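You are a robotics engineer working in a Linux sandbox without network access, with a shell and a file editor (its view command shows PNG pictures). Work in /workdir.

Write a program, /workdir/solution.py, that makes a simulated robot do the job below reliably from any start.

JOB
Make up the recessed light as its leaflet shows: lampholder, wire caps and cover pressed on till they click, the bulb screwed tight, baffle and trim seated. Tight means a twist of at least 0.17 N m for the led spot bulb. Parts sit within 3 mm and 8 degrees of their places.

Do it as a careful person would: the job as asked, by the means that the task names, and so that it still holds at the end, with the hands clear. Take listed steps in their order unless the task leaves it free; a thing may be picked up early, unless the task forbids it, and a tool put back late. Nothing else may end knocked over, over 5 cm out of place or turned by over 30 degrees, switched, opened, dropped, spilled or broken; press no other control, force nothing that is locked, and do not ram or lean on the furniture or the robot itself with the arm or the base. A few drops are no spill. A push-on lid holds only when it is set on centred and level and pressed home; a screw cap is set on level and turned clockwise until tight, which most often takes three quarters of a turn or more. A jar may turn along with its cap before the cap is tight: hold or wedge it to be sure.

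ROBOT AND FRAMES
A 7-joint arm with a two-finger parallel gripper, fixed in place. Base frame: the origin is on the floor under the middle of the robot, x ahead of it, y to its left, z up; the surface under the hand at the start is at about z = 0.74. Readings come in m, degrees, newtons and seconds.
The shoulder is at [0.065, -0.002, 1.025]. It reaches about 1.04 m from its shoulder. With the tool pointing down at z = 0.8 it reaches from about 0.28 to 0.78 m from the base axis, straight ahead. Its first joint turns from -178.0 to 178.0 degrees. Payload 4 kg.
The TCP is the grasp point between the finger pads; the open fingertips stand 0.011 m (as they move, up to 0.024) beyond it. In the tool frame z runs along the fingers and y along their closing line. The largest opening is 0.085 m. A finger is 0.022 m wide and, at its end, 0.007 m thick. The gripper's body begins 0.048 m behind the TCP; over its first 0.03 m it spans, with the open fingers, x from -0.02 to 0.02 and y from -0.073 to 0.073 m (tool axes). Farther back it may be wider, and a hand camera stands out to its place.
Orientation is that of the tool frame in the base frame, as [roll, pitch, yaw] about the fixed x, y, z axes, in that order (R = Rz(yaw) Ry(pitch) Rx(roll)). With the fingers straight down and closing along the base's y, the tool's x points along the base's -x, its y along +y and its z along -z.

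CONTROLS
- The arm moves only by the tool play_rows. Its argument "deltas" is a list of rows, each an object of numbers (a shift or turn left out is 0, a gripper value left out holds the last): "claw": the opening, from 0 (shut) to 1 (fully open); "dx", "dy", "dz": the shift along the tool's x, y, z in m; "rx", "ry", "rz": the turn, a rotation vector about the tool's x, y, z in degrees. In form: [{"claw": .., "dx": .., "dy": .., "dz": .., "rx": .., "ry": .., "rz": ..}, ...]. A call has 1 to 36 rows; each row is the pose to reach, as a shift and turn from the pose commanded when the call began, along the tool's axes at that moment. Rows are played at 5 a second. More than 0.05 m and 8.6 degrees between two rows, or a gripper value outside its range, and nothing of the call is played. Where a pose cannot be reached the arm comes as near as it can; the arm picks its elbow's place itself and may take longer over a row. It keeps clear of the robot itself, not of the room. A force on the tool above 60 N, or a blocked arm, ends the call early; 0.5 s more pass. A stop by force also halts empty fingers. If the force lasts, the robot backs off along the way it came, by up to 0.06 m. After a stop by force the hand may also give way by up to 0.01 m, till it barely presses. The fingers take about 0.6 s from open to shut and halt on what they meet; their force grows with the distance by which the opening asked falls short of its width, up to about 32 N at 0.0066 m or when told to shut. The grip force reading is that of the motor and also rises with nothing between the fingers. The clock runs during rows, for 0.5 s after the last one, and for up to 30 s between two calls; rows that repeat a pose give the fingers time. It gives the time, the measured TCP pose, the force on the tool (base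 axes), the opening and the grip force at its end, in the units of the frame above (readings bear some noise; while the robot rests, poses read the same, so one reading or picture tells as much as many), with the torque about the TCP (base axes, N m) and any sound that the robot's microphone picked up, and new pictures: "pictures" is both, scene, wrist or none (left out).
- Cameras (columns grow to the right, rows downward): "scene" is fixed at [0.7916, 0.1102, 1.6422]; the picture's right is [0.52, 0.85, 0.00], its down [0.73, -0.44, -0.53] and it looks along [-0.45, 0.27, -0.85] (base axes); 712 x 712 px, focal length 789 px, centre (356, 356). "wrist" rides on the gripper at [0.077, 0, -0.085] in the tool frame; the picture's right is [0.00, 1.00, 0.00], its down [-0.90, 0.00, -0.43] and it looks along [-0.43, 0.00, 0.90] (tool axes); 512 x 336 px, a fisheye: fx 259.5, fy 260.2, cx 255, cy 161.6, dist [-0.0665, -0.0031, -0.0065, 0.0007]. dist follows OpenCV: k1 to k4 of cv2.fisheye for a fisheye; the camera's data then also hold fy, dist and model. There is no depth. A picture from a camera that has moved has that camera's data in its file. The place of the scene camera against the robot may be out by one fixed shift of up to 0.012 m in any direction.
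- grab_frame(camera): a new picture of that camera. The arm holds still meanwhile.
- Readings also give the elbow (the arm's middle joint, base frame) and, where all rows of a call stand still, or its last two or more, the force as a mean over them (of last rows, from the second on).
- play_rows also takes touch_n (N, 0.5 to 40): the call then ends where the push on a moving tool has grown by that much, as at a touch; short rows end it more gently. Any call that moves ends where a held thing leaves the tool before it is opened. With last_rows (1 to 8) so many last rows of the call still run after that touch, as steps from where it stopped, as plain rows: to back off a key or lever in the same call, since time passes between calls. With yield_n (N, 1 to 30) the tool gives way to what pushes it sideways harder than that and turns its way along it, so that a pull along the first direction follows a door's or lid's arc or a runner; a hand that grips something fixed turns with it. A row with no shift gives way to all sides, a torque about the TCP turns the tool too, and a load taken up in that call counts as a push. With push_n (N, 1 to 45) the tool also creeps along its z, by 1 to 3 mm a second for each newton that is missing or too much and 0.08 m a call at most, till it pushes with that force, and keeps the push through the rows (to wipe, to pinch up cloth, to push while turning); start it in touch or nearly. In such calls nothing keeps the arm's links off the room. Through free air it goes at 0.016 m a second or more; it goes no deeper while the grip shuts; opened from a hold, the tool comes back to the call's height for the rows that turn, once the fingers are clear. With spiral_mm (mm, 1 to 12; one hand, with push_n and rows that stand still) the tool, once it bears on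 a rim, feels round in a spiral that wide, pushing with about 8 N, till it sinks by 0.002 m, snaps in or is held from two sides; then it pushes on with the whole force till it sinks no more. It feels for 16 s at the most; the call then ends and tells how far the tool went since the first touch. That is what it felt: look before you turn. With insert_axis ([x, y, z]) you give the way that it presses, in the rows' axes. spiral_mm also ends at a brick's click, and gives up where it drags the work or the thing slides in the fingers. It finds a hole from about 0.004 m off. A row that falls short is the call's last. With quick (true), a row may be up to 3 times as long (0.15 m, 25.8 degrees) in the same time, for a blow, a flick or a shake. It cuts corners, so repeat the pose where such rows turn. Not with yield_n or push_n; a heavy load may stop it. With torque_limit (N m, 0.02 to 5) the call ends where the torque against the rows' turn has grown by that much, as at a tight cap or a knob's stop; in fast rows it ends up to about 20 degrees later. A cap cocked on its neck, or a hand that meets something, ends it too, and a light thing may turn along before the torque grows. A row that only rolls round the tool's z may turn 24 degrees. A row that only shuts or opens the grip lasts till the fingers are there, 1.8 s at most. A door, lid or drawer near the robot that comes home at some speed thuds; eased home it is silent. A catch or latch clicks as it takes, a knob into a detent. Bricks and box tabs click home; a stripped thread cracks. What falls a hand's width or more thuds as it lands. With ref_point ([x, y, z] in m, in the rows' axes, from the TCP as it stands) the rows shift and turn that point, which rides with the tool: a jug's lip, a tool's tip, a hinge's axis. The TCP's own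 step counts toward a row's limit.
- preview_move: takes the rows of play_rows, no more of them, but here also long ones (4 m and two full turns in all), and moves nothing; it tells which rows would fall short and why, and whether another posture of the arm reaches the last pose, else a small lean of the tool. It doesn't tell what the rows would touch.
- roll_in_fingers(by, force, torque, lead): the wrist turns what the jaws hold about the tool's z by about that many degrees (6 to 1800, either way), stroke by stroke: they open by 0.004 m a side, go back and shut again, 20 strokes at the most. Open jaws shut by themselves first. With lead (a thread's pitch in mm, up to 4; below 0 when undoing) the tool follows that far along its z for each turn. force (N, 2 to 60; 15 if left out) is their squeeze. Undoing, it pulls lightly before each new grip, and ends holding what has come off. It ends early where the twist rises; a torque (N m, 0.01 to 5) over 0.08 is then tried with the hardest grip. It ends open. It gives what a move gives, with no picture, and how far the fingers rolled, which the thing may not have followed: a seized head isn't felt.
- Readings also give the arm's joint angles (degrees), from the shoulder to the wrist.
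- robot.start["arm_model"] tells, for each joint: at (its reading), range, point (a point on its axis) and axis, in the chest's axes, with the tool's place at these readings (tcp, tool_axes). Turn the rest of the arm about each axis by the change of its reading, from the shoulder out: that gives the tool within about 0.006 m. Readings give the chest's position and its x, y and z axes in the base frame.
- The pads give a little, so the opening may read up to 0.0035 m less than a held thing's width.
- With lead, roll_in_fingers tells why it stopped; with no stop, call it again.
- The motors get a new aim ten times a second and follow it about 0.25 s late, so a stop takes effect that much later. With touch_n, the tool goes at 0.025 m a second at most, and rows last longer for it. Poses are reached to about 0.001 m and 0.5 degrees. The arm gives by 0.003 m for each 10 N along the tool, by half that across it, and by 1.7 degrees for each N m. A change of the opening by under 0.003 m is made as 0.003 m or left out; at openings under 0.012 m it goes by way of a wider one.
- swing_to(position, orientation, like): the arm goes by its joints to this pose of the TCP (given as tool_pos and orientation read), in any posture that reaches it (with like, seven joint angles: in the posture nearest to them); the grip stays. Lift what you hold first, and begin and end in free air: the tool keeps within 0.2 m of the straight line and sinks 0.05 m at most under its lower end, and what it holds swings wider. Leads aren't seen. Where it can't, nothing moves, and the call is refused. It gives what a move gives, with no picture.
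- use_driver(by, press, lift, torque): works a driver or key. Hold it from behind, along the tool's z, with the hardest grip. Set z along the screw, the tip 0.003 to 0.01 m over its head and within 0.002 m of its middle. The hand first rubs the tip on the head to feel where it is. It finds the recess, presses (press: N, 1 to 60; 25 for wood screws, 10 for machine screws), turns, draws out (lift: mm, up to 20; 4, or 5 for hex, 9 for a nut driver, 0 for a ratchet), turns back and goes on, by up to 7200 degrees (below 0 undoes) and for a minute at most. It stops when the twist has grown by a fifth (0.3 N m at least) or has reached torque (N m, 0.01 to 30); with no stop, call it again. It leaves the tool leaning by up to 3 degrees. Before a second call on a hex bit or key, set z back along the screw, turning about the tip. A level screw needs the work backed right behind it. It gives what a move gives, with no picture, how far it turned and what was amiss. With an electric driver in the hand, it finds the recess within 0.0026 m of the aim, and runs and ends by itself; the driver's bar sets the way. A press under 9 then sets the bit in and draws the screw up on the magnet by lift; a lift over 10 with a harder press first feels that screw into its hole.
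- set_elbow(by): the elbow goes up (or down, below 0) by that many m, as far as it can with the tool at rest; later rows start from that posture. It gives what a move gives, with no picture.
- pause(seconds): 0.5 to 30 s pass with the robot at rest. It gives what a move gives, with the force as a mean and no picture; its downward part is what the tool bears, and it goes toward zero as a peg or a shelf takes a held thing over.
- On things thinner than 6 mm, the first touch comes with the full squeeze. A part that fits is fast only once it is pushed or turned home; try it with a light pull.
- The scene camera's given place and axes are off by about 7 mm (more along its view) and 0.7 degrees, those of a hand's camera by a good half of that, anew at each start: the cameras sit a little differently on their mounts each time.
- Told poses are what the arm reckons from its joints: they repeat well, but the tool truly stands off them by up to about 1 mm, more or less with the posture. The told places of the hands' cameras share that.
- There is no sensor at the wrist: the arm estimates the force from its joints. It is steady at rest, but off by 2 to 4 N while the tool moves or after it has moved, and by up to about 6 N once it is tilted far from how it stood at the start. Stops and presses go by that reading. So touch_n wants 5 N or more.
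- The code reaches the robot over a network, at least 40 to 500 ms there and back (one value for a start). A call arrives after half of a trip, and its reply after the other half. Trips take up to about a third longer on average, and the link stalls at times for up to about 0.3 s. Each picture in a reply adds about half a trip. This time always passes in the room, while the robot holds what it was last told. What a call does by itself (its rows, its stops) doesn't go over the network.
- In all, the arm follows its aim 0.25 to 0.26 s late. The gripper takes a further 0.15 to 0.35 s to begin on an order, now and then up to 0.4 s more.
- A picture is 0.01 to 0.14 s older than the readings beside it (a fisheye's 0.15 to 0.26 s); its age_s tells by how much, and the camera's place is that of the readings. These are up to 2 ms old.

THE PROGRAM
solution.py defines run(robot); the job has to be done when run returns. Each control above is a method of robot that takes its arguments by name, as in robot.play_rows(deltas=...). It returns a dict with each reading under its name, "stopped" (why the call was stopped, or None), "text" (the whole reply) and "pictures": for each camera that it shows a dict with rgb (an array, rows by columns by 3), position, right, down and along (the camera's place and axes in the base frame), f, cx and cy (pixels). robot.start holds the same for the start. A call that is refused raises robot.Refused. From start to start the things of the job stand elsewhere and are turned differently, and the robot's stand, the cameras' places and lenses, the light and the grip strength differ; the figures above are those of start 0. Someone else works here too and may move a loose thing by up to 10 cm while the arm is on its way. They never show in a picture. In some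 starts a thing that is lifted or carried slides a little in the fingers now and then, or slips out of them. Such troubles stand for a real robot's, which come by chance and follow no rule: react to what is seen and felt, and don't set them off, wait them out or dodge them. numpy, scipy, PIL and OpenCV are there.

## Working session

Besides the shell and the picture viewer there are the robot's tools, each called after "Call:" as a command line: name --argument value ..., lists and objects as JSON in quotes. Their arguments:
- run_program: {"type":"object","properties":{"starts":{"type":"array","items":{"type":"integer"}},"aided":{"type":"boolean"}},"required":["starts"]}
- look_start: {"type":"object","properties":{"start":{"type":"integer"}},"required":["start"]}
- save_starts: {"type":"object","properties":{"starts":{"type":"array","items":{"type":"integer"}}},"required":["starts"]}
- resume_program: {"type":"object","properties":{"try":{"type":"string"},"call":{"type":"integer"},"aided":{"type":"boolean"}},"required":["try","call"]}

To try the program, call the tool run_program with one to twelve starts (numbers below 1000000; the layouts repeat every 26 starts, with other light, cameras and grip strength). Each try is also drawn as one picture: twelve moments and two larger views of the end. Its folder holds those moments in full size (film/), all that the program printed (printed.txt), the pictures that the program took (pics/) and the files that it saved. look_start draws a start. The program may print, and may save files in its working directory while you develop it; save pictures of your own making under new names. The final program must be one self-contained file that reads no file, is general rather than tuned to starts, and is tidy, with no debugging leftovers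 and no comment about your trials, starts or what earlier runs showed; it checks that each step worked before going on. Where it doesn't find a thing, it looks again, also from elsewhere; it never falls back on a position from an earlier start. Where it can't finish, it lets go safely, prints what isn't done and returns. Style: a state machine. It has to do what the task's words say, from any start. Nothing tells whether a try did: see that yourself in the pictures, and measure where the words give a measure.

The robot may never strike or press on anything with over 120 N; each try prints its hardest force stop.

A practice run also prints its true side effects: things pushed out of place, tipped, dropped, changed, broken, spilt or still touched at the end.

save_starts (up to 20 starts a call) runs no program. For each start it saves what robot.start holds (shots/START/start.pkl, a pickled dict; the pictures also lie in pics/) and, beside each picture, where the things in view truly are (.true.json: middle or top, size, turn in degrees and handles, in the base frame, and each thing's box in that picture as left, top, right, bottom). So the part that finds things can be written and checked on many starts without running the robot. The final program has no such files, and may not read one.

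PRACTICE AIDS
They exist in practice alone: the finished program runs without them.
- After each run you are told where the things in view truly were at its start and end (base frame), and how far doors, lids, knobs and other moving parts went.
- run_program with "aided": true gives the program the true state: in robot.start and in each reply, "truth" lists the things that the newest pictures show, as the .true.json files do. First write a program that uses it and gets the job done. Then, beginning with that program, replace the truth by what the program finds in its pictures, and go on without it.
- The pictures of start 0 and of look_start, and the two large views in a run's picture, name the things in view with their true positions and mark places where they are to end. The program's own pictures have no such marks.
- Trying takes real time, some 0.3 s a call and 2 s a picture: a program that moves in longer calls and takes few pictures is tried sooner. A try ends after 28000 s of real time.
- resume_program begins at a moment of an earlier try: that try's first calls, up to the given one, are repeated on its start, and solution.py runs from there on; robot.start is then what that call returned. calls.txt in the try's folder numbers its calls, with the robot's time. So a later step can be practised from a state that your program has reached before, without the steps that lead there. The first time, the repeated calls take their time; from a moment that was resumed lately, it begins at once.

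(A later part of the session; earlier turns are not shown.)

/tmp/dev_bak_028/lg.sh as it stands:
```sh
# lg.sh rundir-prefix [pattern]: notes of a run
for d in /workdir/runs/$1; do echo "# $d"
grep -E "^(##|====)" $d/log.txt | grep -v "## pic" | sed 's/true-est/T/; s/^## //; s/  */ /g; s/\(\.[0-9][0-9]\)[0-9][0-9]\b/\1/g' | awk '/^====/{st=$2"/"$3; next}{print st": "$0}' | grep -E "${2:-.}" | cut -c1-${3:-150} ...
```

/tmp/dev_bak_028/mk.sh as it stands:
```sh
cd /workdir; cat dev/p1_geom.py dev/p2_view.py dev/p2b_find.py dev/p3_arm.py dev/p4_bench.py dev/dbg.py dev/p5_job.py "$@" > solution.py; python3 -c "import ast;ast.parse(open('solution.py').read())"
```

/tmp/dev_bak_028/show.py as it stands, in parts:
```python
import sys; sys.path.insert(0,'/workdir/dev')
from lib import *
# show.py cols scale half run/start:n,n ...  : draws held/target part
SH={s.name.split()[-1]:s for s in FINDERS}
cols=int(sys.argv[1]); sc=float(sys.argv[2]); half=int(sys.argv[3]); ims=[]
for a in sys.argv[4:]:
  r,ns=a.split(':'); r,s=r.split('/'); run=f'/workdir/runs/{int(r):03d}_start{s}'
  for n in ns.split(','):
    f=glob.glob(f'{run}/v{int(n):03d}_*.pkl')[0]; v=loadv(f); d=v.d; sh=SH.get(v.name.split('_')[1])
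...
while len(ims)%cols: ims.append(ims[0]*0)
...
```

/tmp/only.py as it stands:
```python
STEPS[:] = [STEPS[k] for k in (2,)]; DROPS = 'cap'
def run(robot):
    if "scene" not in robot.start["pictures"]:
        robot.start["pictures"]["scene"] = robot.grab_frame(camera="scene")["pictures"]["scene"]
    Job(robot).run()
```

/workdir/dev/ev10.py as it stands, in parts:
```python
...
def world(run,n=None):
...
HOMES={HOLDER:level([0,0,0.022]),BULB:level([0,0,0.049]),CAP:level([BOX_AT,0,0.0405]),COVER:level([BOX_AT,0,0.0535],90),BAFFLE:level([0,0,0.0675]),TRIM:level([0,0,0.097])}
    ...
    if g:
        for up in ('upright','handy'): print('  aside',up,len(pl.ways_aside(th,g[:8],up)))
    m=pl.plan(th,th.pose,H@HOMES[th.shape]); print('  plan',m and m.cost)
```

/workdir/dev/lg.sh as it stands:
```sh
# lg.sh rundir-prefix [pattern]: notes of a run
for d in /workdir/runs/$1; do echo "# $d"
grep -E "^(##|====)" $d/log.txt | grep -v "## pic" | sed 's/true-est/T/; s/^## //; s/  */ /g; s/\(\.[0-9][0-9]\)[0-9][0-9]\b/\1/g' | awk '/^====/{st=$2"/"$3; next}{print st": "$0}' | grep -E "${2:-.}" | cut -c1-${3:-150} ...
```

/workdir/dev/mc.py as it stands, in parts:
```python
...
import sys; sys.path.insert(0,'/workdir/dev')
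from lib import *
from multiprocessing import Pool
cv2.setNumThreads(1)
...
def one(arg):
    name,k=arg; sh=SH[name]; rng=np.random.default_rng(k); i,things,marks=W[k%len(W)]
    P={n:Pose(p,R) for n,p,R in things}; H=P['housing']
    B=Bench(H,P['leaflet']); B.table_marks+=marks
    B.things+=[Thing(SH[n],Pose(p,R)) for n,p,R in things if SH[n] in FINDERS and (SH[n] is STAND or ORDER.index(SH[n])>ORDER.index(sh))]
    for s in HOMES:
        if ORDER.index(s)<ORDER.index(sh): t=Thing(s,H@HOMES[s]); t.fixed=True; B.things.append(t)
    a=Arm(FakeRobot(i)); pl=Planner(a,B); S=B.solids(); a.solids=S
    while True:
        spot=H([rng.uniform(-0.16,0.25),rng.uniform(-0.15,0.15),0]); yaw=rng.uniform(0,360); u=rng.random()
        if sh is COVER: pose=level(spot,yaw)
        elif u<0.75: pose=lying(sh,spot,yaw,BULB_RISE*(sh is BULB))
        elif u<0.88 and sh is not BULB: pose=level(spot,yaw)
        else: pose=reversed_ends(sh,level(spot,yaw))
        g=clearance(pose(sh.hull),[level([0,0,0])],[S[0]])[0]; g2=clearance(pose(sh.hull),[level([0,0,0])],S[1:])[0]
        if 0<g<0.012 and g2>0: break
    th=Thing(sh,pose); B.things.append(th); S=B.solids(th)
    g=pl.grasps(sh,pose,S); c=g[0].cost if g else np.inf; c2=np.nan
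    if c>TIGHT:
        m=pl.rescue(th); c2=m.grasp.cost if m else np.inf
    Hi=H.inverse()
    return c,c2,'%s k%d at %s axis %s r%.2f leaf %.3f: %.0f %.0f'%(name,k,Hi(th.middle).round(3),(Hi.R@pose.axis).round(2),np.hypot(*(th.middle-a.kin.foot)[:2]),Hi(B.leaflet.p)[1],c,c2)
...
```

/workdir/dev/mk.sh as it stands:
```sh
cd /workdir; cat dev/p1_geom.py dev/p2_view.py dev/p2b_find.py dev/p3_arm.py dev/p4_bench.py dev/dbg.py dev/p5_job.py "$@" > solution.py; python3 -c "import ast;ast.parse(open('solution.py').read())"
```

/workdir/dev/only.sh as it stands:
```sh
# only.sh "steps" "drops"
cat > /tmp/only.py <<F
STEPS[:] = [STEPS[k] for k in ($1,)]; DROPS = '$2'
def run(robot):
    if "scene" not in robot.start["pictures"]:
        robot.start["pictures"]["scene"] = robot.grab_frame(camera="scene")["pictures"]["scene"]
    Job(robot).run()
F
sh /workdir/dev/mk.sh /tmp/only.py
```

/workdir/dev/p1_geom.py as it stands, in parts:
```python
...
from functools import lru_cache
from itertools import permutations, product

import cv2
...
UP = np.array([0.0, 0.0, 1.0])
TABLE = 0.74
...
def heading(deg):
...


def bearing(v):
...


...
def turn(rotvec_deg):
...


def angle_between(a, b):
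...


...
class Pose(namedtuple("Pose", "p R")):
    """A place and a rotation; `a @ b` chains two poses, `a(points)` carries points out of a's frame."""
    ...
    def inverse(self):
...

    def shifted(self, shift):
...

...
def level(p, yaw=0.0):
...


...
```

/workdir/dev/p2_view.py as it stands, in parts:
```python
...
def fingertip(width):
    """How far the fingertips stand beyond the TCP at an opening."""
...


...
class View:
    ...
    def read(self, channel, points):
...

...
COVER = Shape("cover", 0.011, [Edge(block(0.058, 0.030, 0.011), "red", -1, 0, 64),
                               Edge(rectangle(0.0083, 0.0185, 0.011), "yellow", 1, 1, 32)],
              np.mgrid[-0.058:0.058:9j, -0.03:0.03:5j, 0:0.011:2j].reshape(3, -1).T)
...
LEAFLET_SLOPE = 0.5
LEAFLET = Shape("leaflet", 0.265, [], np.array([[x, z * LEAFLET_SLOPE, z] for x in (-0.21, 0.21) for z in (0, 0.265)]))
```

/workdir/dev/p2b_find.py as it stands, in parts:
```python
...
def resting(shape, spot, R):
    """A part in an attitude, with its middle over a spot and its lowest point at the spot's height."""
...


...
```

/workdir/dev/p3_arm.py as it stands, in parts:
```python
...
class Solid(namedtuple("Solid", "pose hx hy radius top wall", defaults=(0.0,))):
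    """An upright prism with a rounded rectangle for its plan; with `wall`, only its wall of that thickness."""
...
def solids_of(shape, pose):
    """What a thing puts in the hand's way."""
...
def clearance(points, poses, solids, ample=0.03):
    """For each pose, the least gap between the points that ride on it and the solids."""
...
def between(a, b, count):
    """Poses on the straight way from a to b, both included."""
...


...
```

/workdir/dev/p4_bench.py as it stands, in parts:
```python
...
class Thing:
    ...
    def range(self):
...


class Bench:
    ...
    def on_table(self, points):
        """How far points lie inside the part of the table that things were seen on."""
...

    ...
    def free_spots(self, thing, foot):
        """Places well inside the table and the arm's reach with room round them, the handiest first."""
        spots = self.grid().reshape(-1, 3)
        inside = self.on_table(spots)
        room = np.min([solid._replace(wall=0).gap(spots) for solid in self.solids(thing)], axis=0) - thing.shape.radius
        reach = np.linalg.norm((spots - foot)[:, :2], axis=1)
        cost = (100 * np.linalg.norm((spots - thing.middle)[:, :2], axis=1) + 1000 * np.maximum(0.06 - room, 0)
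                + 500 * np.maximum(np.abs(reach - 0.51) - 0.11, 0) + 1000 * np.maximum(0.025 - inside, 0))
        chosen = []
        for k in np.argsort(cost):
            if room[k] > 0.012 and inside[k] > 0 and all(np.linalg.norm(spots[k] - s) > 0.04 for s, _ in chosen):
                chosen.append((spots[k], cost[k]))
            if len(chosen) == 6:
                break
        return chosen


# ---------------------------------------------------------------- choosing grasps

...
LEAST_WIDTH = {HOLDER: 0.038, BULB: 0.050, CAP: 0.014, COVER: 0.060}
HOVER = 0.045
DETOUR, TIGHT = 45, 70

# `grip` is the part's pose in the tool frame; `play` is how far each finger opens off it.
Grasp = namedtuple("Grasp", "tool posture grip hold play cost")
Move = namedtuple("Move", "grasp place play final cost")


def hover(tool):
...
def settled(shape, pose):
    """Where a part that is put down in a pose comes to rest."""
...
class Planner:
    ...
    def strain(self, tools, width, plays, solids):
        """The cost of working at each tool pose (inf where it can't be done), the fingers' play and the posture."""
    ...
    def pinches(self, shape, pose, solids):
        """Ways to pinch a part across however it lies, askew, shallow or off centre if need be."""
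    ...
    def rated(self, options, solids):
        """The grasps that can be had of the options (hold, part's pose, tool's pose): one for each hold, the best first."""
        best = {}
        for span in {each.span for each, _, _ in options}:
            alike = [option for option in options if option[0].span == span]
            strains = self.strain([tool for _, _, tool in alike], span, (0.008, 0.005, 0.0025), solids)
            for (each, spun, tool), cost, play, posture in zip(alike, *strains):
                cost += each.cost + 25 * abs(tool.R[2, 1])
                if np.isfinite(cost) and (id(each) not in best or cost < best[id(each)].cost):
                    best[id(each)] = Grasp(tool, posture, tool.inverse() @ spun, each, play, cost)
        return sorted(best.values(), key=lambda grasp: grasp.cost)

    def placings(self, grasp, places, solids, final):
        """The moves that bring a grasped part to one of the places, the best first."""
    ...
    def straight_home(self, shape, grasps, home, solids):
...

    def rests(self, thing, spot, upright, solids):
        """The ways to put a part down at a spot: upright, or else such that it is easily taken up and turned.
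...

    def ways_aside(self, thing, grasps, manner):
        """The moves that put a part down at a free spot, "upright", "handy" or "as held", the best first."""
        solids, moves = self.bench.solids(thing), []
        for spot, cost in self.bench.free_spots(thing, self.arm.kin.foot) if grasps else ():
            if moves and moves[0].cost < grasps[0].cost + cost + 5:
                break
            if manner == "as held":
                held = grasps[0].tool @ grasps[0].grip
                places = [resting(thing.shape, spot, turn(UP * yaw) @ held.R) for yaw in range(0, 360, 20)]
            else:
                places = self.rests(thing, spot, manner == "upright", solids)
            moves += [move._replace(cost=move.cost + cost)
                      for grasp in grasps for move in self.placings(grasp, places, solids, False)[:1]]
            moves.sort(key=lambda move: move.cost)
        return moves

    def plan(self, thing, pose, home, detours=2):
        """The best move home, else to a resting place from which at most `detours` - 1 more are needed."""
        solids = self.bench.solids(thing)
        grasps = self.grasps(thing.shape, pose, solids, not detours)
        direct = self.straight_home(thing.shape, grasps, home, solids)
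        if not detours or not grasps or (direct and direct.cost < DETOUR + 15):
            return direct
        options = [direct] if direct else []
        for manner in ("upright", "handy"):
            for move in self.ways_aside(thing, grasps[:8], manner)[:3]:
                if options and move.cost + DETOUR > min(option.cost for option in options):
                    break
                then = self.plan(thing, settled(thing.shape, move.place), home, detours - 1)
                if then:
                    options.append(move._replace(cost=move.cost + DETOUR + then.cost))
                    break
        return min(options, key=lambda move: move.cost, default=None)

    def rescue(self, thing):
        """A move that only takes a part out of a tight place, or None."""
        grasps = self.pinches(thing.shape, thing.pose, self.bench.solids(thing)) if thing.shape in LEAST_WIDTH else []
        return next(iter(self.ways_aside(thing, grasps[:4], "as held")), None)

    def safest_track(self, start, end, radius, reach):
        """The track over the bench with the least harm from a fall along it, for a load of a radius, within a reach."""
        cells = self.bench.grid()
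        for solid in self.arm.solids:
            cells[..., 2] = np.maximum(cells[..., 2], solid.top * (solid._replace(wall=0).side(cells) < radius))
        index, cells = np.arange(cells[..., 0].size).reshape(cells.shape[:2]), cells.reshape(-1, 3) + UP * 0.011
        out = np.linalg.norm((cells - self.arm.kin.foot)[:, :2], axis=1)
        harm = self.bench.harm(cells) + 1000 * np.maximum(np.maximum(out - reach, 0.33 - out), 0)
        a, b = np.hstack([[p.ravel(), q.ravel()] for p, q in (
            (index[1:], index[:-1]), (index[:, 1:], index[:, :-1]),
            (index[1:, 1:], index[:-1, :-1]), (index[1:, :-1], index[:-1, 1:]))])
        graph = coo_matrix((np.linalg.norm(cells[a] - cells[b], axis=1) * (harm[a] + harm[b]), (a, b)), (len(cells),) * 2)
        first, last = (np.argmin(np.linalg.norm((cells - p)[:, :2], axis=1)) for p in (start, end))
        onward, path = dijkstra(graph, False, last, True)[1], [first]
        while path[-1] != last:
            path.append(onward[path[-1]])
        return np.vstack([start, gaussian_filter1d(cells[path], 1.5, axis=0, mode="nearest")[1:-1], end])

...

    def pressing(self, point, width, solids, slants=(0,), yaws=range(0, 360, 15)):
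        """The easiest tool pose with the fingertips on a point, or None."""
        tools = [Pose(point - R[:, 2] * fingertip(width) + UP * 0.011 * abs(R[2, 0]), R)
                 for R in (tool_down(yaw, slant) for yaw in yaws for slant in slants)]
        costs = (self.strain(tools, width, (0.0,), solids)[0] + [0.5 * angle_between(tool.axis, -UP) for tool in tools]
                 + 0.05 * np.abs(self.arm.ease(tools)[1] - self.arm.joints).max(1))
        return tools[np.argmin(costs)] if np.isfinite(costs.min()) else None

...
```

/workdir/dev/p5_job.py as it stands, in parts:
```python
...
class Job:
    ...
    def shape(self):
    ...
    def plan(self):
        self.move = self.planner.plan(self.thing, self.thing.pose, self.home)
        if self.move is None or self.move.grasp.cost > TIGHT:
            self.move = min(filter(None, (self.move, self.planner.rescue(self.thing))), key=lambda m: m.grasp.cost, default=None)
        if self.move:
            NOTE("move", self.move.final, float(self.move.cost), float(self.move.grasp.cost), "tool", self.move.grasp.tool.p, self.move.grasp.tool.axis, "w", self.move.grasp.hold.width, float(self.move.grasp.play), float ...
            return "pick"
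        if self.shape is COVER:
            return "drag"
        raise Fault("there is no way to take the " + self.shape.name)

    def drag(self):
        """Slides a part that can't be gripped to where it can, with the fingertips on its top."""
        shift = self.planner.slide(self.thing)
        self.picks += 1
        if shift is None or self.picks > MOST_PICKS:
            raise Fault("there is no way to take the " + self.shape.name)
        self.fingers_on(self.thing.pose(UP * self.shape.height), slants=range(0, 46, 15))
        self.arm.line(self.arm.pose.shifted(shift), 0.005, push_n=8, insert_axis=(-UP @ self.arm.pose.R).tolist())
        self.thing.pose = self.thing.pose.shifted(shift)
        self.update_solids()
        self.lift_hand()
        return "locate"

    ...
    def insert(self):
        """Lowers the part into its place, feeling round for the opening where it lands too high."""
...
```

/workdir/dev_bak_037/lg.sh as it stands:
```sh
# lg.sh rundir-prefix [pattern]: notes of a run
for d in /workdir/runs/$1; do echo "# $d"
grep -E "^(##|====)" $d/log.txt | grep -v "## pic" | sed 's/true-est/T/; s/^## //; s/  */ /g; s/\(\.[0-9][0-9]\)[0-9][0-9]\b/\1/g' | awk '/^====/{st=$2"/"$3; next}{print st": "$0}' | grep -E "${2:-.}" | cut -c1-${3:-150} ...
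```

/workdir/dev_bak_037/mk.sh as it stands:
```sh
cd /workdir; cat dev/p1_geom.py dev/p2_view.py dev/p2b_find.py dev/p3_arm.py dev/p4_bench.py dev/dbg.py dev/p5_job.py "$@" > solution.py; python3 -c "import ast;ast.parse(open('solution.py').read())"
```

View /tmp/m.png

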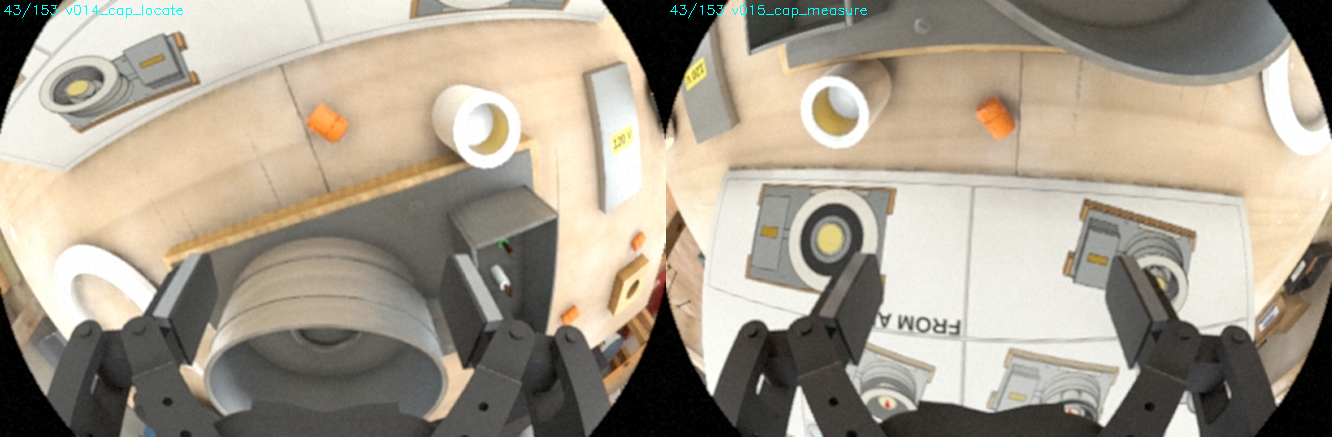

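```bash
cd /workdir; rm -rf dev_bak_043; cp -r dev dev_bak_043; python3 - <<'E'
p='dev/p4_bench.py'; s=open(p).read()
old=s[s.index("        chosen = []\n        for k in np.argsort(cost):"):s.index("# ---------------------------------------------------------------- choosing grasps")]
s=s.replace(old,'''        cost[(room < 0.012) | (inside < 0)] = np.inf
        for count in range(10):
            best = np.argmin(cost)
            if np.isfinite(cost[best]):
                yield spots[best], cost[best]
                cost[np.linalg.norm(spots - spots[best], axis=1) < 0.04 + 0.01 * count] = np.inf


''')
old=s[s.index("    def ways_aside("):s.index("    def safest_track(")]
s=s.replace(old,'''    def ways_aside(self, thing, grasps, manner):
        """The moves that put a part down at a free spot, "upright", "handy" or "as held", the best first."""
        solids, moves = self.bench.solids(thing), []
        for spot, cost in self.bench.free_spots(thing, self.arm.kin.foot) if grasps else ():
            while moves and moves[0].cost < grasps[0].cost + cost + 5:
                yield moves.pop(0)
            if manner == "as held":
                held = grasps[0].tool @ grasps[0].grip
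                places = [resting(thing.shape, spot, turn(UP * yaw) @ held.R) for yaw in range(0, 360, 20)]
            else:
                places = self.rests(thing, spot, manner == "upright", solids)
            here = [move for grasp in grasps for move in self.placings(grasp, places, solids, False)[:1]]
            moves += [move._replace(cost=move.cost + cost) for move in sorted(here, key=by_cost)[:1]]
            moves.sort(key=by_cost)
        yield from moves

    def plan(self, thing, pose, home, detours=2):
        """The best move home, else to a resting place from which at most `detours` - 1 more are needed."""
        solids = self.bench.solids(thing)
        grasps = self.grasps(thing.shape, pose, solids, not detours)
        direct = self.straight_home(thing.shape, grasps, home, solids)
        if not detours or not grasps or (direct and direct.cost < DETOUR + 15):
            return direct
        options = [direct] if direct else []
        for manner in ("upright", "handy"):
            for move in islice(self.ways_aside(thing, grasps[:8], manner), 3 * detours):
                if options and move.cost + DETOUR > min(map(by_cost, options)):
                    break
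                then = self.plan(thing, settled(thing.shape, move.place), home, detours - 1)
                if then:
                    options.append(move._replace(cost=move.cost + DETOUR + then.cost))
                    break
        return min(options, key=by_cost, default=None)

    def rescue(self, thing, home):
        """A move that only takes a part out of a tight place to one from which it can be brought home, or None."""
        grasps = self.pinches(thing.shape, thing.pose, self.bench.solids(thing)) if thing.shape in LEAST_WIDTH else []
        for move in self.ways_aside(thing, grasps[:4], "as held"):
            then = self.plan(thing, move.place, home)
            if then and then.grasp.cost < DETOUR:
                return move
        return None

''')
s=s.replace('''Move = namedtuple("Move", "grasp place play final cost")
''','''Move = namedtuple("Move", "grasp place play final cost")
by_cost = attrgetter("cost")
''')
s=s.replace("sorted(best.values(), key=lambda grasp: grasp.cost)","sorted(best.values(), key=by_cost)")
open(p,'w').write(s)
p='dev/p1_geom.py'; s=open(p).read()
s=s.replace("from itertools import permutations, product\n","from itertools import islice, permutations, product\nfrom operator import attrgetter\n")
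open(p,'w').write(s)
p='dev/p5_job.py'; s=open(p).read()
s=s.replace("self.planner.rescue(self.thing))","self.planner.rescue(self.thing, self.home))")
open(p,'w').write(s)
E
cat dev/lib.py | head -20
cat > dev/ev11.py <<'E'
# play the planner on from a run's picture until the part is home
import sys; sys.path.insert(0,'/workdir/dev')
from ev10 import *
def play(pl,B,a,th,home):
    s=''; Hi=B.housing.inverse()
    for n in range(6):
        a.solids=B.solids(); t0=time.process_time()
        m=pl.plan(th,th.pose,home); kind='plan'
        if m is None or m.grasp.cost>TIGHT:
            r=pl.rescue(th,home)
            if r and (m is None or r.grasp.cost<m.grasp.cost): m,kind=r,'rescue'
        if m is None: return s+' NONE t%.0f'%(time.process_time()-t0),False
        s+=' %s %.0f/%.0f>%s t%.0f'%(kind,m.grasp.cost,m.cost,Hi(m.place.p)[:2].round(2),time.process_time()-t0)
        th.pose=settled(th.shape,m.place)
        if m.final: return s,True
    return s+' LOOP',False
if __name__=='__main__':
  for arg in sys.argv[1:]:
    run,n=(arg.split(':')+[None])[:2]
    d,H,B,th,a,pl=world(run,n and int(n))
    print(arg,th.shape.name,play(pl,B,a,th,H@HOMES[th.shape])[0])
E
OMP_NUM_THREADS=1 python3 dev/ev11.py 043_start153:11 043_start153:17 037_start100 037_start101 037_start110
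```

```text
import pickle,glob,sys,os,time
_D=os.path.dirname(os.path.abspath(__file__))
for _f in ('p1_geom.py','p2_view.py','p2b_find.py','p3_arm.py','p4_bench.py'): exec(compile(open(f'{_D}/{_f}').read(),f'{_D}/{_f}','exec'))
from mont import mont
np.set_printoptions(precision=4,suppress=True,linewidth=160)
def loadv(f,mount=None):
    d=pickle.load(open(f,'rb')); v=View(d['pic'],Pose(d['p'],d['R']),d.get('width',0.085),d.get('mount',np.zeros(6)) if mount is None else mount); v.d=d; v.name=os.path.basename(f); return v
def startv(i):
    s=pickle.load(open(f'/workdir/shots/{i}/start.pkl','rb'))
    return View(s['pictures']['wrist'],Pose(np.array(s['tool_pos']),Rotation.from_euler('xyz',s['orientation'],degrees=True).as_matrix()),0.085,np.zeros(6))
def bgr(v,gamma=1): return (255*(np.clip(v.rgb,0,255)/255)**gamma).astype(np.uint8)[:,:,::-1].copy()
def draw(v,items,sc=1,gamma=0.8,crop=None):
    im=cv2.resize(bgr(v,gamma),None,fx=sc,fy=sc,interpolation=cv2.INTER_CUBIC)
    for it in items:
        sh,pose=it[:2]; col=it[3] if len(it)>3 else (0,255,0)
        for e in sh.edges:
            o=outline(e,pose.inverse()(v.eye.p))
            if o is None: continue
            for p,s in zip(v.project(pose(o[0])),v.shows(pose(o[0]),0)):
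                q=((p+.5)*sc-.5).round().astype(int); cv2.rectangle(im,tuple(q),tuple(q+(sc>1.5)),col if s else (0,0,255),-1)
043_start153:11 wire cap  rescue 32/73>[ 0.24 -0.05] t4 plan 22/176>[ 0.23 -0.06] t1 plan 6/90>[ 0.24 -0.06] t1 plan 0/14>[0.12 0.  ] t0
043_start153:17 wire cap  rescue 11/55>[ 0.24 -0.05] t4 plan 22/177>[ 0.23 -0.06] t1 plan 6/90>[ 0.24 -0.06] t1 plan 0/14>[0.12 0.  ] t0
037_start100 lampholder  rescue 3/34>[ 0.22 -0.08] t7 plan 39/127>[ 0.23 -0.06] t1 plan 0/10>[0. 0.] t0
037_start101 wire cap  rescue 32/73>[ 0.24 -0.07] t4 plan 8/97>[ 0.24 -0.06] t1 plan 0/14>[0.12 0.  ] t0
037_start110 wire cap  rescue 35/59>[0.1  0.14] t3 plan 24/186>[0.2  0.13] t1 plan 8/81>[0.21 0.12] t2 plan 0/14>[0.12 0.  ] t1
```

```bash
cd /workdir; python3 - <<'E'
p='dev/p4_bench.py'; s=open(p).read()
old=s[s.index("    def pressing("):]
s=s.replace(old,'''    def pressing(self, point, width, solids, slants=(0,), yaws=range(0, 360, 15), shift=None):
        """The easiest tool pose with the fingertips on a point, which can go on by a shift if one is given; or None."""
        tools = [Pose(point - R[:, 2] * fingertip(width) + UP * 0.011 * abs(R[2, 0]), R)
                 for R in (tool_down(yaw, slant) for yaw in yaws for slant in slants)]
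        costs, _, postures = self.strain(tools, width, (0.0,), solids)
        costs += [0.5 * angle_between(tool.axis, -UP) for tool in tools] + 0.05 * np.abs(postures - self.arm.joints).max(1)
        if shift is not None:
            onward, _, ends = self.strain([tool.shifted(shift) for tool in tools], width, (0.0,), solids)
            costs += np.where(np.abs(ends - postures).max(1) < 45, onward, np.inf)
        return tools[np.argmin(costs)] if np.isfinite(costs.min()) else None

    def slide(self, thing):
        """A free way along the table to where a part that can't be gripped can be, or None."""
        solids, options = self.bench.solids(thing), []
        ways = heading(bearing(self.bench.housing.R[:, 0]) + np.arange(0, 360, 30))
        for shift in (length * way for length in (0.03, 0.05, 0.07, 0.1) for way in ways):
            end = thing.pose.shifted(shift)
            gaps = clearance(thing.shape.hull, between(thing.pose, end, 10), solids)
            if gaps.min() >= min(0.008, gaps[0] - 0.0005) and self.bench.on_table(end.p) > 0:
                options += [(grasp.cost + 100 * np.linalg.norm(shift), shift)
                            for grasp in self.grasps(thing.shape, end, solids)[:1]]
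        top = thing.pose(UP * thing.shape.height)
        return next((shift for _, shift in sorted(options, key=lambda option: option[0])
                     if self.pressing(top, 0.0, solids, DRAG_SLANTS, shift=shift)), None)
''')
s=s.replace("DETOUR, TIGHT = 45, 70\n","DETOUR, TIGHT = 45, 70\nDRAG_SLANTS = (0, 15, 30, 45)\n")
open(p,'w').write(s)
p='dev/p5_job.py'; s=open(p).read()
s=s.replace("slants=range(0, 46, 15))","slants=DRAG_SLANTS, shift=shift)")
open(p,'w').write(s)
p='dev/ev11.py'; s=open(p).read()
s=s.replace("        if m is None: return","""        if m is None and th.shape is COVER:
            sh=pl.slide(th)
            if sh is not None: s+=' slide'; th.pose=th.pose.shifted(sh); continue
        if m is None: return""")
open(p,'w').write(s)
p='dev/mc.py'; s=open(p).read()
s=s.replace("from lib import *","from lib import *\nfrom ev11 import play, HOMES as GOALS")
old=s[s.index("    g=pl.grasps(sh,pose,S)"):]
s=s.replace(old,'''    Hi=H.inverse(); d='%s k%d at %s axis %s r%.2f leaf %.3f:'%(name,k,Hi(th.middle).round(3),(Hi.R@pose.axis).round(2),np.hypot(*(th.middle-a.kin.foot)[:2]),Hi(B.leaflet.p)[1])
    txt,ok=play(pl,B,a,th,H@GOALS[sh])
    return ok,d+txt
if __name__=='__main__':
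  n=int(sys.argv[1])
  for name in sys.argv[2:]:
    R=Pool(2).map(one,[(name,k) for k in range(n)])
    print(name,'ok',sum(r[0] for r in R),'rescues',sum('rescue' in r[1] for r in R),'slides',sum('slide' in r[1] for r in R),'of',n,flush=True)
    for r in R:
        if not r[0]: print('  ',r[1])
''')
open(p,'w').write(s)
E
time OMP_NUM_THREADS=1 python3 dev/mc.py 52 "wire cap" cover lampholder bulb
```

```text
wire cap ok 50 rescues 43 slides 0 of 52
   wire cap k3 at [-0.108 -0.061  0.009] axis [0. 0. 1.] r0.62 leaf 0.211: NONE t5
   wire cap k28 at [0.175 0.023 0.009] axis [0. 0. 1.] r0.60 leaf 0.225: NONE t5
cover ok 51 rescues 0 slides 6 of 52
   cover k5 at [0.037 0.138 0.005] axis [0. 0. 1.] r0.72 leaf 0.197: NONE t1
lampholder ok 52 rescues 16 slides 0 of 52
bulb ok 52 rescues 11 slides 0 of 52
real	5m42.169s
user	10m12.934s
sys	0m19.935s
```

```bash
cd /workdir; sh dev/only.sh 0,1 "lampholder bulb"; tail -6 solution.py
```

```text
    Job(robot).run()
STEPS[:] = [STEPS[k] for k in (0,1,)]; DROPS = 'lampholder bulb'
def run(robot):
    if "scene" not in robot.start["pictures"]:
        robot.start["pictures"]["scene"] = robot.grab_frame(camera="scene")["pictures"]["scene"]
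    Job(robot).run()
```

Call:
run_program --starts '[156,157,158,159,160,161,163,164,165,166]' --aided true

```text
start 156: the program ran to its end; ended at 643 s after 298 calls; force stops 0; side effects: cl lamp on the floor; picture: runs/044_start156/film.png
truly, at the start (base frame, m): light baffle middle [0.198, 0.374, 0.758], turned -52.0 degrees; light trim ring middle [0.145, 0.576, 0.749], turned -8.0 degrees; porcelain lampholder middle [0.341, 0.632, 0.759], turned -124.0 degrees; led spot bulb middle [0.597, 0.422, 0.76], turned 10.0 degrees; push-on wire cap middle [0.544, 0.486, 0.747], turned -115.0 degrees; push-on wire cap middle [0.489, 0.387, 0.747], turned 100.0 degrees; push-on wire cap middle [0.632, 0.329, 0.747], turned 121.0 degrees; splice cover middle [0.633, 0.527, 0.745], turned -171.0 degrees
truly, at the end (base frame, m): light baffle middle [0.198, 0.374, 0.758], turned -52.0 degrees; light trim ring middle [0.145, 0.576, 0.749], turned -8.0 degrees; porcelain lampholder middle [0.36, 0.52, 0.781], turned -145.0 degrees; push-on wire cap middle [0.544, 0.486, 0.747], turned -115.0 degrees; push-on wire cap middle [0.489, 0.387, 0.747], turned 100.0 degrees; push-on wire cap middle [0.653, 0.351, 0.747], turned -127.0 degrees; splice cover middle [0.633, 0.527, 0.745], turned -171.0 degrees; recessed light leaflet middle [0.3, 0.816, 0.873], turned -2.0 degrees
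Not done: bulb - the bulb was not found

start 157: the program ran to its end; ended at 409 s after 127 calls; force stops 0; side effects: none; picture: runs/044_start157/film.png
truly, at the start (base frame, m): light baffle middle [0.187, 0.487, 0.758], turned -19.0 degrees; light trim ring middle [0.358, 0.634, 0.749], turned 44.0 degrees; porcelain lampholder middle [0.436, 0.187, 0.759], turned -154.0 degrees; led spot bulb middle [0.722, 0.179, 0.76], turned -114.0 degrees; push-on wire cap middle [0.566, 0.447, 0.747], turned 9.0 degrees; push-on wire cap middle [0.474, 0.108, 0.747], turned -159.0 degrees; push-on wire cap middle [0.548, 0.068, 0.747], turned 164.0 degrees; splice cover middle [0.63, 0.251, 0.745], turned -52.0 degrees
truly, at the end (base frame, m): light baffle middle [0.187, 0.487, 0.758], turned -19.0 degrees; light trim ring middle [0.358, 0.634, 0.749], turned 44.0 degrees; porcelain lampholder middle [0.446, 0.431, 0.781], turned -158.0 degrees; led spot bulb middle [0.446, 0.431, 0.812], turned 147.0 degrees; push-on wire cap middle [0.556, 0.503, 0.747], turned 98.0 degrees; push-on wire cap middle [0.474, 0.108, 0.747], turned -159.0 degrees; push-on wire cap middle [0.548, 0.068, 0.747], turned 164.0 degrees; splice cover middle [0.63, 0.251, 0.745], turned -52.0 degrees; recessed light leaflet middle [0.726, 0.546, 0.873], turned -29.0 degrees
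The light is made up.

start 158: the program ran to its end; ended at 517 s after 216 calls; force stops 0; side effects: none; picture: runs/044_start158/film.png
truly, at the start (base frame, m): light baffle middle [0.149, 0.545, 0.758], turned 163.0 degrees; light trim ring middle [0.272, 0.752, 0.749], turned 129.0 degrees; porcelain lampholder middle [0.253, 0.456, 0.759], turned -54.0 degrees; led spot bulb middle [0.612, 0.337, 0.76], turned 72.0 degrees; push-on wire cap middle [0.309, 0.418, 0.747], turned -164.0 degrees; push-on wire cap middle [0.417, 0.21, 0.747], turned -22.0 degrees; push-on wire cap middle [0.543, 0.416, 0.747], turned 139.0 degrees; splice cover middle [0.455, 0.367, 0.745], turned 163.0 degrees
truly, at the end (base frame, m): light baffle middle [0.149, 0.545, 0.758], turned 163.0 degrees; light trim ring middle [0.272, 0.752, 0.749], turned 129.0 degrees; porcelain lampholder middle [0.339, 0.537, 0.781], turned -76.0 degrees; led spot bulb middle [0.339, 0.537, 0.812], turned -144.0 degrees; push-on wire cap middle [0.309, 0.418, 0.747], turned -164.0 degrees; push-on wire cap middle [0.417, 0.21, 0.747], turned -22.0 degrees; push-on wire cap middle [0.543, 0.416, 0.747], turned 139.0 degrees; splice cover middle [0.455, 0.367, 0.745], turned 163.0 degrees; recessed light leaflet middle [0.592, 0.737, 0.873], turned -47.0 degrees
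The light is made up.

start 159: the program ran to its end; ended at 505 s after 204 calls; force stops 0; side effects: none; picture: runs/044_start159/film.png
truly, at the start (base frame, m): light baffle middle [0.208, 0.541, 0.758], turned 178.0 degrees; light trim ring middle [0.314, 0.719, 0.749], turned -52.0 degrees; porcelain lampholder middle [0.522, 0.336, 0.759], turned -89.0 degrees; led spot bulb middle [0.438, 0.268, 0.76], turned 32.0 degrees; push-on wire cap middle [0.671, 0.336, 0.747], turned 25.0 degrees; push-on wire cap middle [0.379, 0.351, 0.747], turned 154.0 degrees; push-on wire cap middle [0.492, 0.219, 0.747], turned -88.0 degrees; splice cover middle [0.755, 0.435, 0.745], turned -76.0 degrees
truly, at the end (base frame, m): light baffle middle [0.208, 0.541, 0.758], turned 178.0 degrees; light trim ring middle [0.314, 0.719, 0.749], turned -52.0 degrees; porcelain lampholder middle [0.41, 0.537, 0.781], turned 16.0 degrees; led spot bulb middle [0.642, 0.586, 0.76], turned -132.0 degrees; push-on wire cap middle [0.671, 0.336, 0.747], turned 25.0 degrees; push-on wire cap middle [0.379, 0.351, 0.747], turned 154.0 degrees; push-on wire cap middle [0.492, 0.219, 0.747], turned -88.0 degrees; splice cover middle [0.755, 0.435, 0.745], turned -76.0 degrees; recessed light leaflet middle [0.586, 0.793, 0.873], turned -41.0 degrees
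Not done: bulb - there is no way to take the bulb

start 160: the program ran to its end; ended at 398 s after 148 calls; force stops 0; side effects: none; picture: runs/044_start160/film.png
truly, at the start (base frame, m): light baffle middle [0.261, 0.47, 0.758], turned -88.0 degrees; light trim ring middle [0.371, 0.648, 0.749], turned 45.0 degrees; porcelain lampholder middle [0.432, 0.294, 0.759], turned 165.0 degrees; led spot bulb middle [0.453, 0.198, 0.76], turned 80.0 degrees; push-on wire cap middle [0.661, 0.156, 0.747], turned -179.0 degrees; push-on wire cap middle [0.59, 0.05, 0.747], turned -23.0 degrees; push-on wire cap middle [0.398, 0.24, 0.747], turned -90.0 degrees; splice cover middle [0.709, 0.271, 0.745], turned 57.0 degrees
truly, at the end (base frame, m): light baffle middle [0.261, 0.47, 0.758], turned -88.0 degrees; light trim ring middle [0.371, 0.648, 0.749], turned 45.0 degrees; porcelain lampholder middle [0.446, 0.431, 0.781], turned -150.0 degrees; led spot bulb middle [0.446, 0.431, 0.812], turned 125.0 degrees; push-on wire cap middle [0.661, 0.156, 0.747], turned -179.0 degrees; push-on wire cap middle [0.59, 0.05, 0.747], turned -23.0 degrees; push-on wire cap middle [0.398, 0.24, 0.747], turned -90.0 degrees; splice cover middle [0.709, 0.271, 0.745], turned 57.0 degrees; recessed light leaflet middle [0.747, 0.551, 0.873], turned -54.0 degrees
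The light is made up.

start 161: the program ran to its end; ended at 514 s after 191 calls; force stops 0; side effects: cl cap2 on the floor; picture: runs/044_start161/film.png
truly, at the start (base frame, m): light baffle middle [0.184, 0.524, 0.758], turned 89.0 degrees; light trim ring middle [0.297, 0.7, 0.749], turned 142.0 degrees; porcelain lampholder middle [0.58, 0.477, 0.759], turned -11.0 degrees; led spot bulb middle [0.629, 0.089, 0.755], turned -42.0 degrees; push-on wire cap middle [0.481, 0.257, 0.747], turned -103.0 degrees; push-on wire cap middle [0.325, 0.335, 0.747], turned 145.0 degrees; push-on wire cap middle [0.423, 0.293, 0.747], turned -64.0 degrees; splice cover middle [0.778, 0.396, 0.745], turned 167.0 degrees
truly, at the end (base frame, m): light baffle middle [0.184, 0.524, 0.758], turned 89.0 degrees; light trim ring middle [0.297, 0.7, 0.749], turned 142.0 degrees; porcelain lampholder middle [0.41, 0.467, 0.781], turned -25.0 degrees; led spot bulb middle [0.41, 0.467, 0.812], turned 37.0 degrees; push-on wire cap middle [0.532, 0.246, 0.747], turned -12.0 degrees; push-on wire cap middle [0.325, 0.335, 0.747], turned 145.0 degrees; splice cover middle [0.778, 0.396, 0.745], turned 167.0 degrees; recessed light leaflet middle [0.611, 0.675, 0.873], turned -46.0 degrees
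The light is made up.

start 163: the program ran to its end; ended at 462 s after 174 calls; force stops 0; side effects: none; picture: runs/044_start163/film.png
truly, at the start (base frame, m): light baffle middle [0.504, 0.443, 0.758], turned 2.0 degrees; light trim ring middle [0.719, 0.403, 0.749], turned 108.0 degrees; porcelain lampholder middle [0.673, -0.023, 0.759], turned 25.0 degrees; led spot bulb middle [0.496, 0.218, 0.76], turned -21.0 degrees; push-on wire cap middle [0.714, 0.221, 0.747], turned 31.0 degrees; push-on wire cap middle [0.504, 0.075, 0.747], turned 65.0 degrees; push-on wire cap middle [0.442, -0.058, 0.747], turned 6.0 degrees; splice cover middle [0.554, -0.077, 0.745], turned -178.0 degrees
truly, at the end (base frame, m): light baffle middle [0.484, 0.355, 0.758], turned 1.0 degrees; light trim ring middle [0.719, 0.403, 0.749], turned 108.0 degrees; porcelain lampholder middle [0.62, 0.19, 0.781], turned 178.0 degrees; led spot bulb middle [0.62, 0.19, 0.812], turned -53.0 degrees; push-on wire cap middle [0.714, 0.221, 0.747], turned 31.0 degrees; push-on wire cap middle [0.504, 0.075, 0.747], turned 65.0 degrees; push-on wire cap middle [0.442, -0.058, 0.747], turned 6.0 degrees; splice cover middle [0.554, -0.077, 0.745], turned -178.0 degrees; recessed light leaflet middle [0.919, 0.036, 0.873], turned -82.0 degrees
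The light is made up.

start 164: the program ran to its end; ended at 538 s after 198 calls; force stops 0; side effects: none; picture: runs/044_start164/film.png
truly, at the start (base frame, m): light baffle middle [0.079, 0.568, 0.758], turned -114.0 degrees; light trim ring middle [0.215, 0.732, 0.749], turned -59.0 degrees; porcelain lampholder middle [0.543, 0.211, 0.759], turned 155.0 degrees; led spot bulb middle [0.287, 0.383, 0.76], turned -72.0 degrees; push-on wire cap middle [0.527, 0.447, 0.747], turned -155.0 degrees; push-on wire cap middle [0.351, 0.265, 0.747], turned -160.0 degrees; push-on wire cap middle [0.409, 0.258, 0.747], turned 174.0 degrees; splice cover middle [0.488, 0.337, 0.745], turned -2.0 degrees
truly, at the end (base frame, m): light baffle middle [0.072, 0.57, 0.758], turned -116.0 degrees; light trim ring middle [0.215, 0.732, 0.749], turned -59.0 degrees; porcelain lampholder middle [0.34, 0.537, 0.781], turned -66.0 degrees; led spot bulb middle [0.34, 0.537, 0.812], turned -86.0 degrees; push-on wire cap middle [0.527, 0.447, 0.747], turned -155.0 degrees; push-on wire cap middle [0.351, 0.265, 0.747], turned -160.0 degrees; push-on wire cap middle [0.409, 0.258, 0.747], turned 174.0 degrees; splice cover middle [0.488, 0.337, 0.745], turned -2.0 degrees; recessed light leaflet middle [0.53, 0.762, 0.873], turned -49.0 degrees
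The light is made up.

start 165: the program ran to its end; ended at 756 s after 397 calls; force stops 0; side effects: cl lamp on the floor; picture: runs/044_start165/film.png
truly, at the start (base frame, m): light baffle middle [0.081, 0.595, 0.758], turned 157.0 degrees; light trim ring middle [0.232, 0.762, 0.749], turned -43.0 degrees; porcelain lampholder middle [0.552, 0.228, 0.759], turned -16.0 degrees; led spot bulb middle [0.187, 0.513, 0.76], turned 121.0 degrees; push-on wire cap middle [0.266, 0.348, 0.747], turned -165.0 degrees; push-on wire cap middle [0.539, 0.461, 0.747], turned 28.0 degrees; push-on wire cap middle [0.465, 0.542, 0.747], turned -43.0 degrees; splice cover middle [0.425, 0.282, 0.745], turned 143.0 degrees
truly, at the end (base frame, m): light baffle middle [0.081, 0.595, 0.758], turned 157.0 degrees; light trim ring middle [0.232, 0.762, 0.749], turned -43.0 degrees; porcelain lampholder middle [0.34, 0.537, 0.781], turned -173.0 degrees; led spot bulb middle [0.169, -0.41, 0.02], turned -97.0 degrees; push-on wire cap middle [0.266, 0.348, 0.747], turned -165.0 degrees; push-on wire cap middle [0.539, 0.461, 0.747], turned 28.0 degrees; push-on wire cap middle [0.515, 0.553, 0.747], turned -139.0 degrees; splice cover middle [0.425, 0.282, 0.745], turned 143.0 degrees
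Not done: bulb - the bulb was not found

start 166: the program ran to its end; ended at 379 s after 207 calls; force stops 0; side effects: none; picture: runs/044_start166/film.png
truly, at the start (base frame, m): light baffle middle [0.265, 0.516, 0.758], turned -14.0 degrees; light trim ring middle [0.315, 0.726, 0.749], turned -134.0 degrees; porcelain lampholder middle [0.419, 0.331, 0.759], turned -101.0 degrees; led spot bulb middle [0.529, 0.288, 0.76], turned 84.0 degrees; push-on wire cap middle [0.563, 0.117, 0.747], turned -155.0 degrees; push-on wire cap middle [0.374, 0.415, 0.747], turned 75.0 degrees; push-on wire cap middle [0.578, 0.236, 0.747], turned 149.0 degrees; splice cover middle [0.629, 0.348, 0.745], turned 15.0 degrees
truly, at the end (base frame, m): light baffle middle [0.265, 0.516, 0.758], turned -14.0 degrees; light trim ring middle [0.315, 0.726, 0.749], turned -134.0 degrees; porcelain lampholder middle [0.446, 0.502, 0.781], turned -50.0 degrees; led spot bulb middle [0.578, 0.635, 0.76], turned -128.0 degrees; push-on wire cap middle [0.563, 0.117, 0.747], turned -155.0 degrees; push-on wire cap middle [0.374, 0.415, 0.747], turned 75.0 degrees; push-on wire cap middle [0.578, 0.236, 0.747], turned 149.0 degrees; splice cover middle [0.629, 0.348, 0.745], turned 15.0 degrees; recessed light leaflet middle [0.641, 0.741, 0.873], turned -44.0 degrees
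Not done: bulb - there is no way to take the bulb
```

```bash
cd /workdir; sh dev/lg.sh "044*" "!!" 130 | awk '!seen[$0]++ || /^#/' | head -90; grep -c leant runs/044*/log.txt | cut -d: -f2 | tr '\n' ' '; OMP_NUM_THREADS=1 python3 dev/ev10.py 044_start159 044_start166
```

```text
# /workdir/runs/044_start156
lampholder/carry: !! FAULT test drop at [-0.001 0.049 0.12 ]
lampholder/examine: !! examined 0.99 [ 0.01 -0.02 0.04] T [-0.3 0.3 0.6] tilt 161/161.0 dyaw -90
bulb/carry: !! FAULT test drop at [ 0.063 -0.057 0.135]
bulb/examine: !! examined 0.50 [0.103 0.208 0.02] T [-250.8 -67. -746.8] tilt 74/84.6 dyaw -72
bulb/examine: !! examined 0.45 [-0.23 0.15 0.14] T [ 87. -9.7 -860.4] tilt 74/92.1 dyaw -161
bulb/locate: !! not where it was 0.60 [0.222 0.51 0.761 ] T [ -10. 142.3 -741. ] tilt 74/74.0 dyaw -95
bulb/examine: !! examined 0.48 [-0.19 -0.05 0.13] T [ 42.7 200.1 -851.1] tilt 74/108.4 dyaw 150
bulb/examine: !! examined 0.61 [-0.23 0.14 0.13] T [ 82.4 -4.4 -856.4] tilt 74/43.0 dyaw -172
bulb/measure: !! not where it was 0.17 [0.12 0.66 0.87] T [ 83.2 -4.4 -856.4] tilt 74/43.0 dyaw -171
bulb/search: !! FAULT the bulb was not found
# /workdir/runs/044_start157
lampholder/carry: !! FAULT test drop at [ 0.011 -0.013 0.12 ]
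lampholder/examine: !! examined 0.92 [ 0.011 -0.01 0.04] T [-0.4 0. 1.5] tilt 0/1.2 dyaw -111
bulb/carry: !! FAULT test drop at [0.05 0.05 0.136]
bulb/examine: !! examined 0.85 [0.08 0.14 0.01] T [-0.4 -0.6 1.5] tilt 74/71.8 dyaw 48
bulb/insert: !! spiral 5.64
# /workdir/runs/044_start158
lampholder/carry: !! FAULT test drop at [ 0.013 -0.013 0.12 ]
lampholder/examine: !! examined 0.90 [ 0.02 -0.02 0.04] T [-0.2 1. -0.8] tilt 24/155.7 dyaw -110
lampholder/carry: !! FAULT the lampholder could not be brought to its place
bulb/carry: !! FAULT test drop at [0.067 0.077 0.115]
bulb/examine: !! examined 0.72 [0.10 0.19 0.02] T [-0.5 1.2 -0.5] tilt 74/73.7 dyaw 25
bulb/carry: !! FAULT the bulb slipped out of the fingers
# /workdir/runs/044_start159
lampholder/carry: !! FAULT test drop at [0.1 0.071 0.093]
lampholder/examine: !! examined 0.94 [-0.01 0.11 0.01] T [ 2.1 -1. 0.9] tilt 90/89.5 dyaw 90
bulb/carry: !! FAULT test drop at [0.151 0.102 0.082]
bulb/examine: !! examined 0.96 [0.12 0.19 0.019 ] T [ 1.3 -2.3 1. ] tilt 74/74.1 dyaw 82
bulb/plan: !! FAULT there is no way to take the bulb
# /workdir/runs/044_start160
lampholder/carry: !! FAULT test drop at [ 0.013 -0.012 0.12 ]
lampholder/examine: !! examined 0.85 [ 0.03 -0.01 0.04] T [-0.7 0.9 -1.5] tilt 18/162.3 dyaw -11
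bulb/carry: !! FAULT test drop at [ 0.209 -0.071 0.039]
bulb/examine: !! examined 0.94 [ 0.22 -0.08 0.019 ] T [-0.5 1.1 1. ] tilt 75/74.6 dyaw 143
# /workdir/runs/044_start161
lampholder/carry: !! FAULT test drop at [0.033 0.038 0.12 ]
lampholder/examine: !! examined 1.00 [-0.02 -0.01 0.04] T [1.3 0.1 0.9] tilt 165/165.0 dyaw 41
bulb/carry: !! FAULT test drop at [ 0.172 -0.104 0.058]
bulb/examine: !! examined 0.89 [ 0.22 -0.17 0.02] T [ 0.3 1.8 -0.1] tilt 74/74.9 dyaw -84
bulb/insert: !! spiral 4.88
# /workdir/runs/044_start163
lampholder/carry: !! FAULT test drop at [0.071 0.077 0.12 ]
lampholder/examine: !! examined 0.97 [0.10 0.17 0.01] T [-1.2 1.2 0.1] tilt 90/88.2 dyaw -89
lampholder/pick: !! FAULT the fingers met something beside the lampholder
bulb/carry: !! FAULT test drop at [-0.17 -0.026 0.045]
bulb/examine: !! examined 0.93 [-0.16 -0.01 0.01] T [-1.2 0.1 0.3] tilt 74/73.6 dyaw -156
# /workdir/runs/044_start164
lampholder/carry: !! FAULT test drop at [0.068 0.083 0.12 ]
lampholder/examine: !! examined 0.88 [0.05 0.16 0.01] T [ 0.6 -0.4 -0.6] tilt 90/87.9 dyaw 90
bulb/carry: !! FAULT test drop at [-0.062 -0.062 0.136]
bulb/examine: !! examined 0.97 [-0.03 -0.21 0.02] T [ 0.6 1.5 -0.7] tilt 74/74.5 dyaw -122
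bulb/insert: !! FAULT a move was stopped: stopped in row 11: the held thing left the tool; the commanded pose is now the measured 
# /workdir/runs/044_start165
lampholder/carry: !! FAULT test drop at [0.061 0.064 0.12 ]
lampholder/examine: !! examined 0.78 [0.01 0.12 0.01] T [-1.9 -2.4 1.9] tilt 90/81.8 dyaw 91
bulb/carry: !! FAULT test drop at [ 0.053 -0.076 0.136]
# /workdir/runs/044_start166
lampholder/carry: !! FAULT test drop at [ 0.037 -0.037 0.12 ]
lampholder/examine: !! examined 0.73 [0.03 0.00 0.041 ] T [ 0.3 -0.6 -0. ] tilt 90/89.0 dyaw -90
bulb/carry: !! FAULT test drop at [0.081 0.089 0.102]
bulb/examine: !! examined 0.90 [-0.00 0.18 0.02] T [ 0.1 -1.7 -0.3] tilt 74/74.0 dyaw 89
0 0 0 0 0 0 0 0 0 0 044_start159 bulb at [0.1295 0.1974 0.021 ] axis [-0.9422 -0.1907  0.2756] r 0.82 foot [ 0.132  -0.6275]
  grasps 0 []
  free grasps 24Traceback (most recent call last):
  File "/workdir/dev/ev10.py", line 28, in <module>
    print('  spots',len(B.free_spots(th,a.kin.foot)))
                    ~~~^^^^^^^^^^^^^^^^^^^^^^^^^^^^^
TypeError: object of type 'generator' has no len()
```

```bash
cd /workdir; sed -i 's/len(B.free_spots(th,a.kin.foot))/len(list(B.free_spots(th,a.kin.foot)))/; s/len(pl.ways_aside(th,g\[:8\],up))/len(list(pl.ways_aside(th,g[:8],up)))/' dev/ev10.py
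cat > /tmp/t.py <<'E'
import sys; sys.path.insert(0,'/workdir/dev')
from ev10 import *
for run in ('044_start159','044_start166'):
    d,H,B,th,a,pl=world(run)
    Li=B.leaflet.inverse(); print(run,'in leaflet frame',Li(th.middle),Li.R@th.pose.axis,'r',np.hypot(*(th.middle-a.kin.foot)[:2]))
    T=[t for t in d['truth'] if 'leaflet' in t['name']]
    if T: print('  true leaflet',Li(np.array(T[0]['centre'])),T[0]['yaw'],bearing(B.leaflet.R[:,0]),T[0].get('size'))
    S=B.solids(th)
    print('  pinches',len(pl.pinches(th.shape,th.pose,S)))
    rest=[s for t in B.things if t is not th and t.shape is not LEAFLET for s in solids_of(t.shape,t.pose)]
    for step,back in ((0.045,0),(0.015,0),(0.015,0.005),(0.015,0.01)):
        L=[Solid(B.leaflet @ level([0, 0.1+back + 0.5 * rise * LEAFLET_SLOPE, 0]), 0.22, 0.11 - 0.5 * rise * LEAFLET_SLOPE,0, TABLE + rise + step) for rise in np.arange(0, LEAFLET.height, step)]
        a.solids=rest+L
        print('  ',step,back,[round(g.cost) for g in pl.grasps(th.shape,th.pose,rest+L)[:4]],[round(g.cost) for g in pl.pinches(th.shape,th.pose,rest+L)[:4]])
E
OMP_NUM_THREADS=1 python3 /tmp/t.py; f=$(ls runs/044_start159/v*measure.pkl | tail -1); g=$(ls runs/044_start166/v*measure.pkl | tail -1); n=$(basename $f | cut -c2-4); m=$(basename $g | cut -c2-4); BARE=1 python3 dev/show.py 2 1.2 0 44/159:$((10#$n)) 44/166:$((10#$m))
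```

```text
044_start159 in leaflet frame [ 0.1785 -0.023   0.021 ] [-0.9508 -0.1411  0.2756] r 0.8248968600034229
  true leaflet [0.0008 0.0948 0.133 ] -41.0 -41.84760618523488 [0.42, 0.193, 0.265]
  pinches 0
   0.045 0 [] []
   0.015 0 [] []
   0.015 0.005 [] []
   0.015 0.01 [71, 71, 72, 73] [59, 61, 78, 106]
044_start166 in leaflet frame [ 0.0286 -0.0233  0.021 ] [-0.951  -0.1402  0.2756] r 0.8196086043381613
  true leaflet [-0.0008  0.0962  0.133 ] -44.0 -45.05454646474168 [0.42, 0.193, 0.265]
  pinches 0
   0.045 0 [] []
   0.015 0 [] []
   0.015 0.005 [] []
   0.015 0.01 [68, 68, 68, 70] [62, 62, 73, 73]
```

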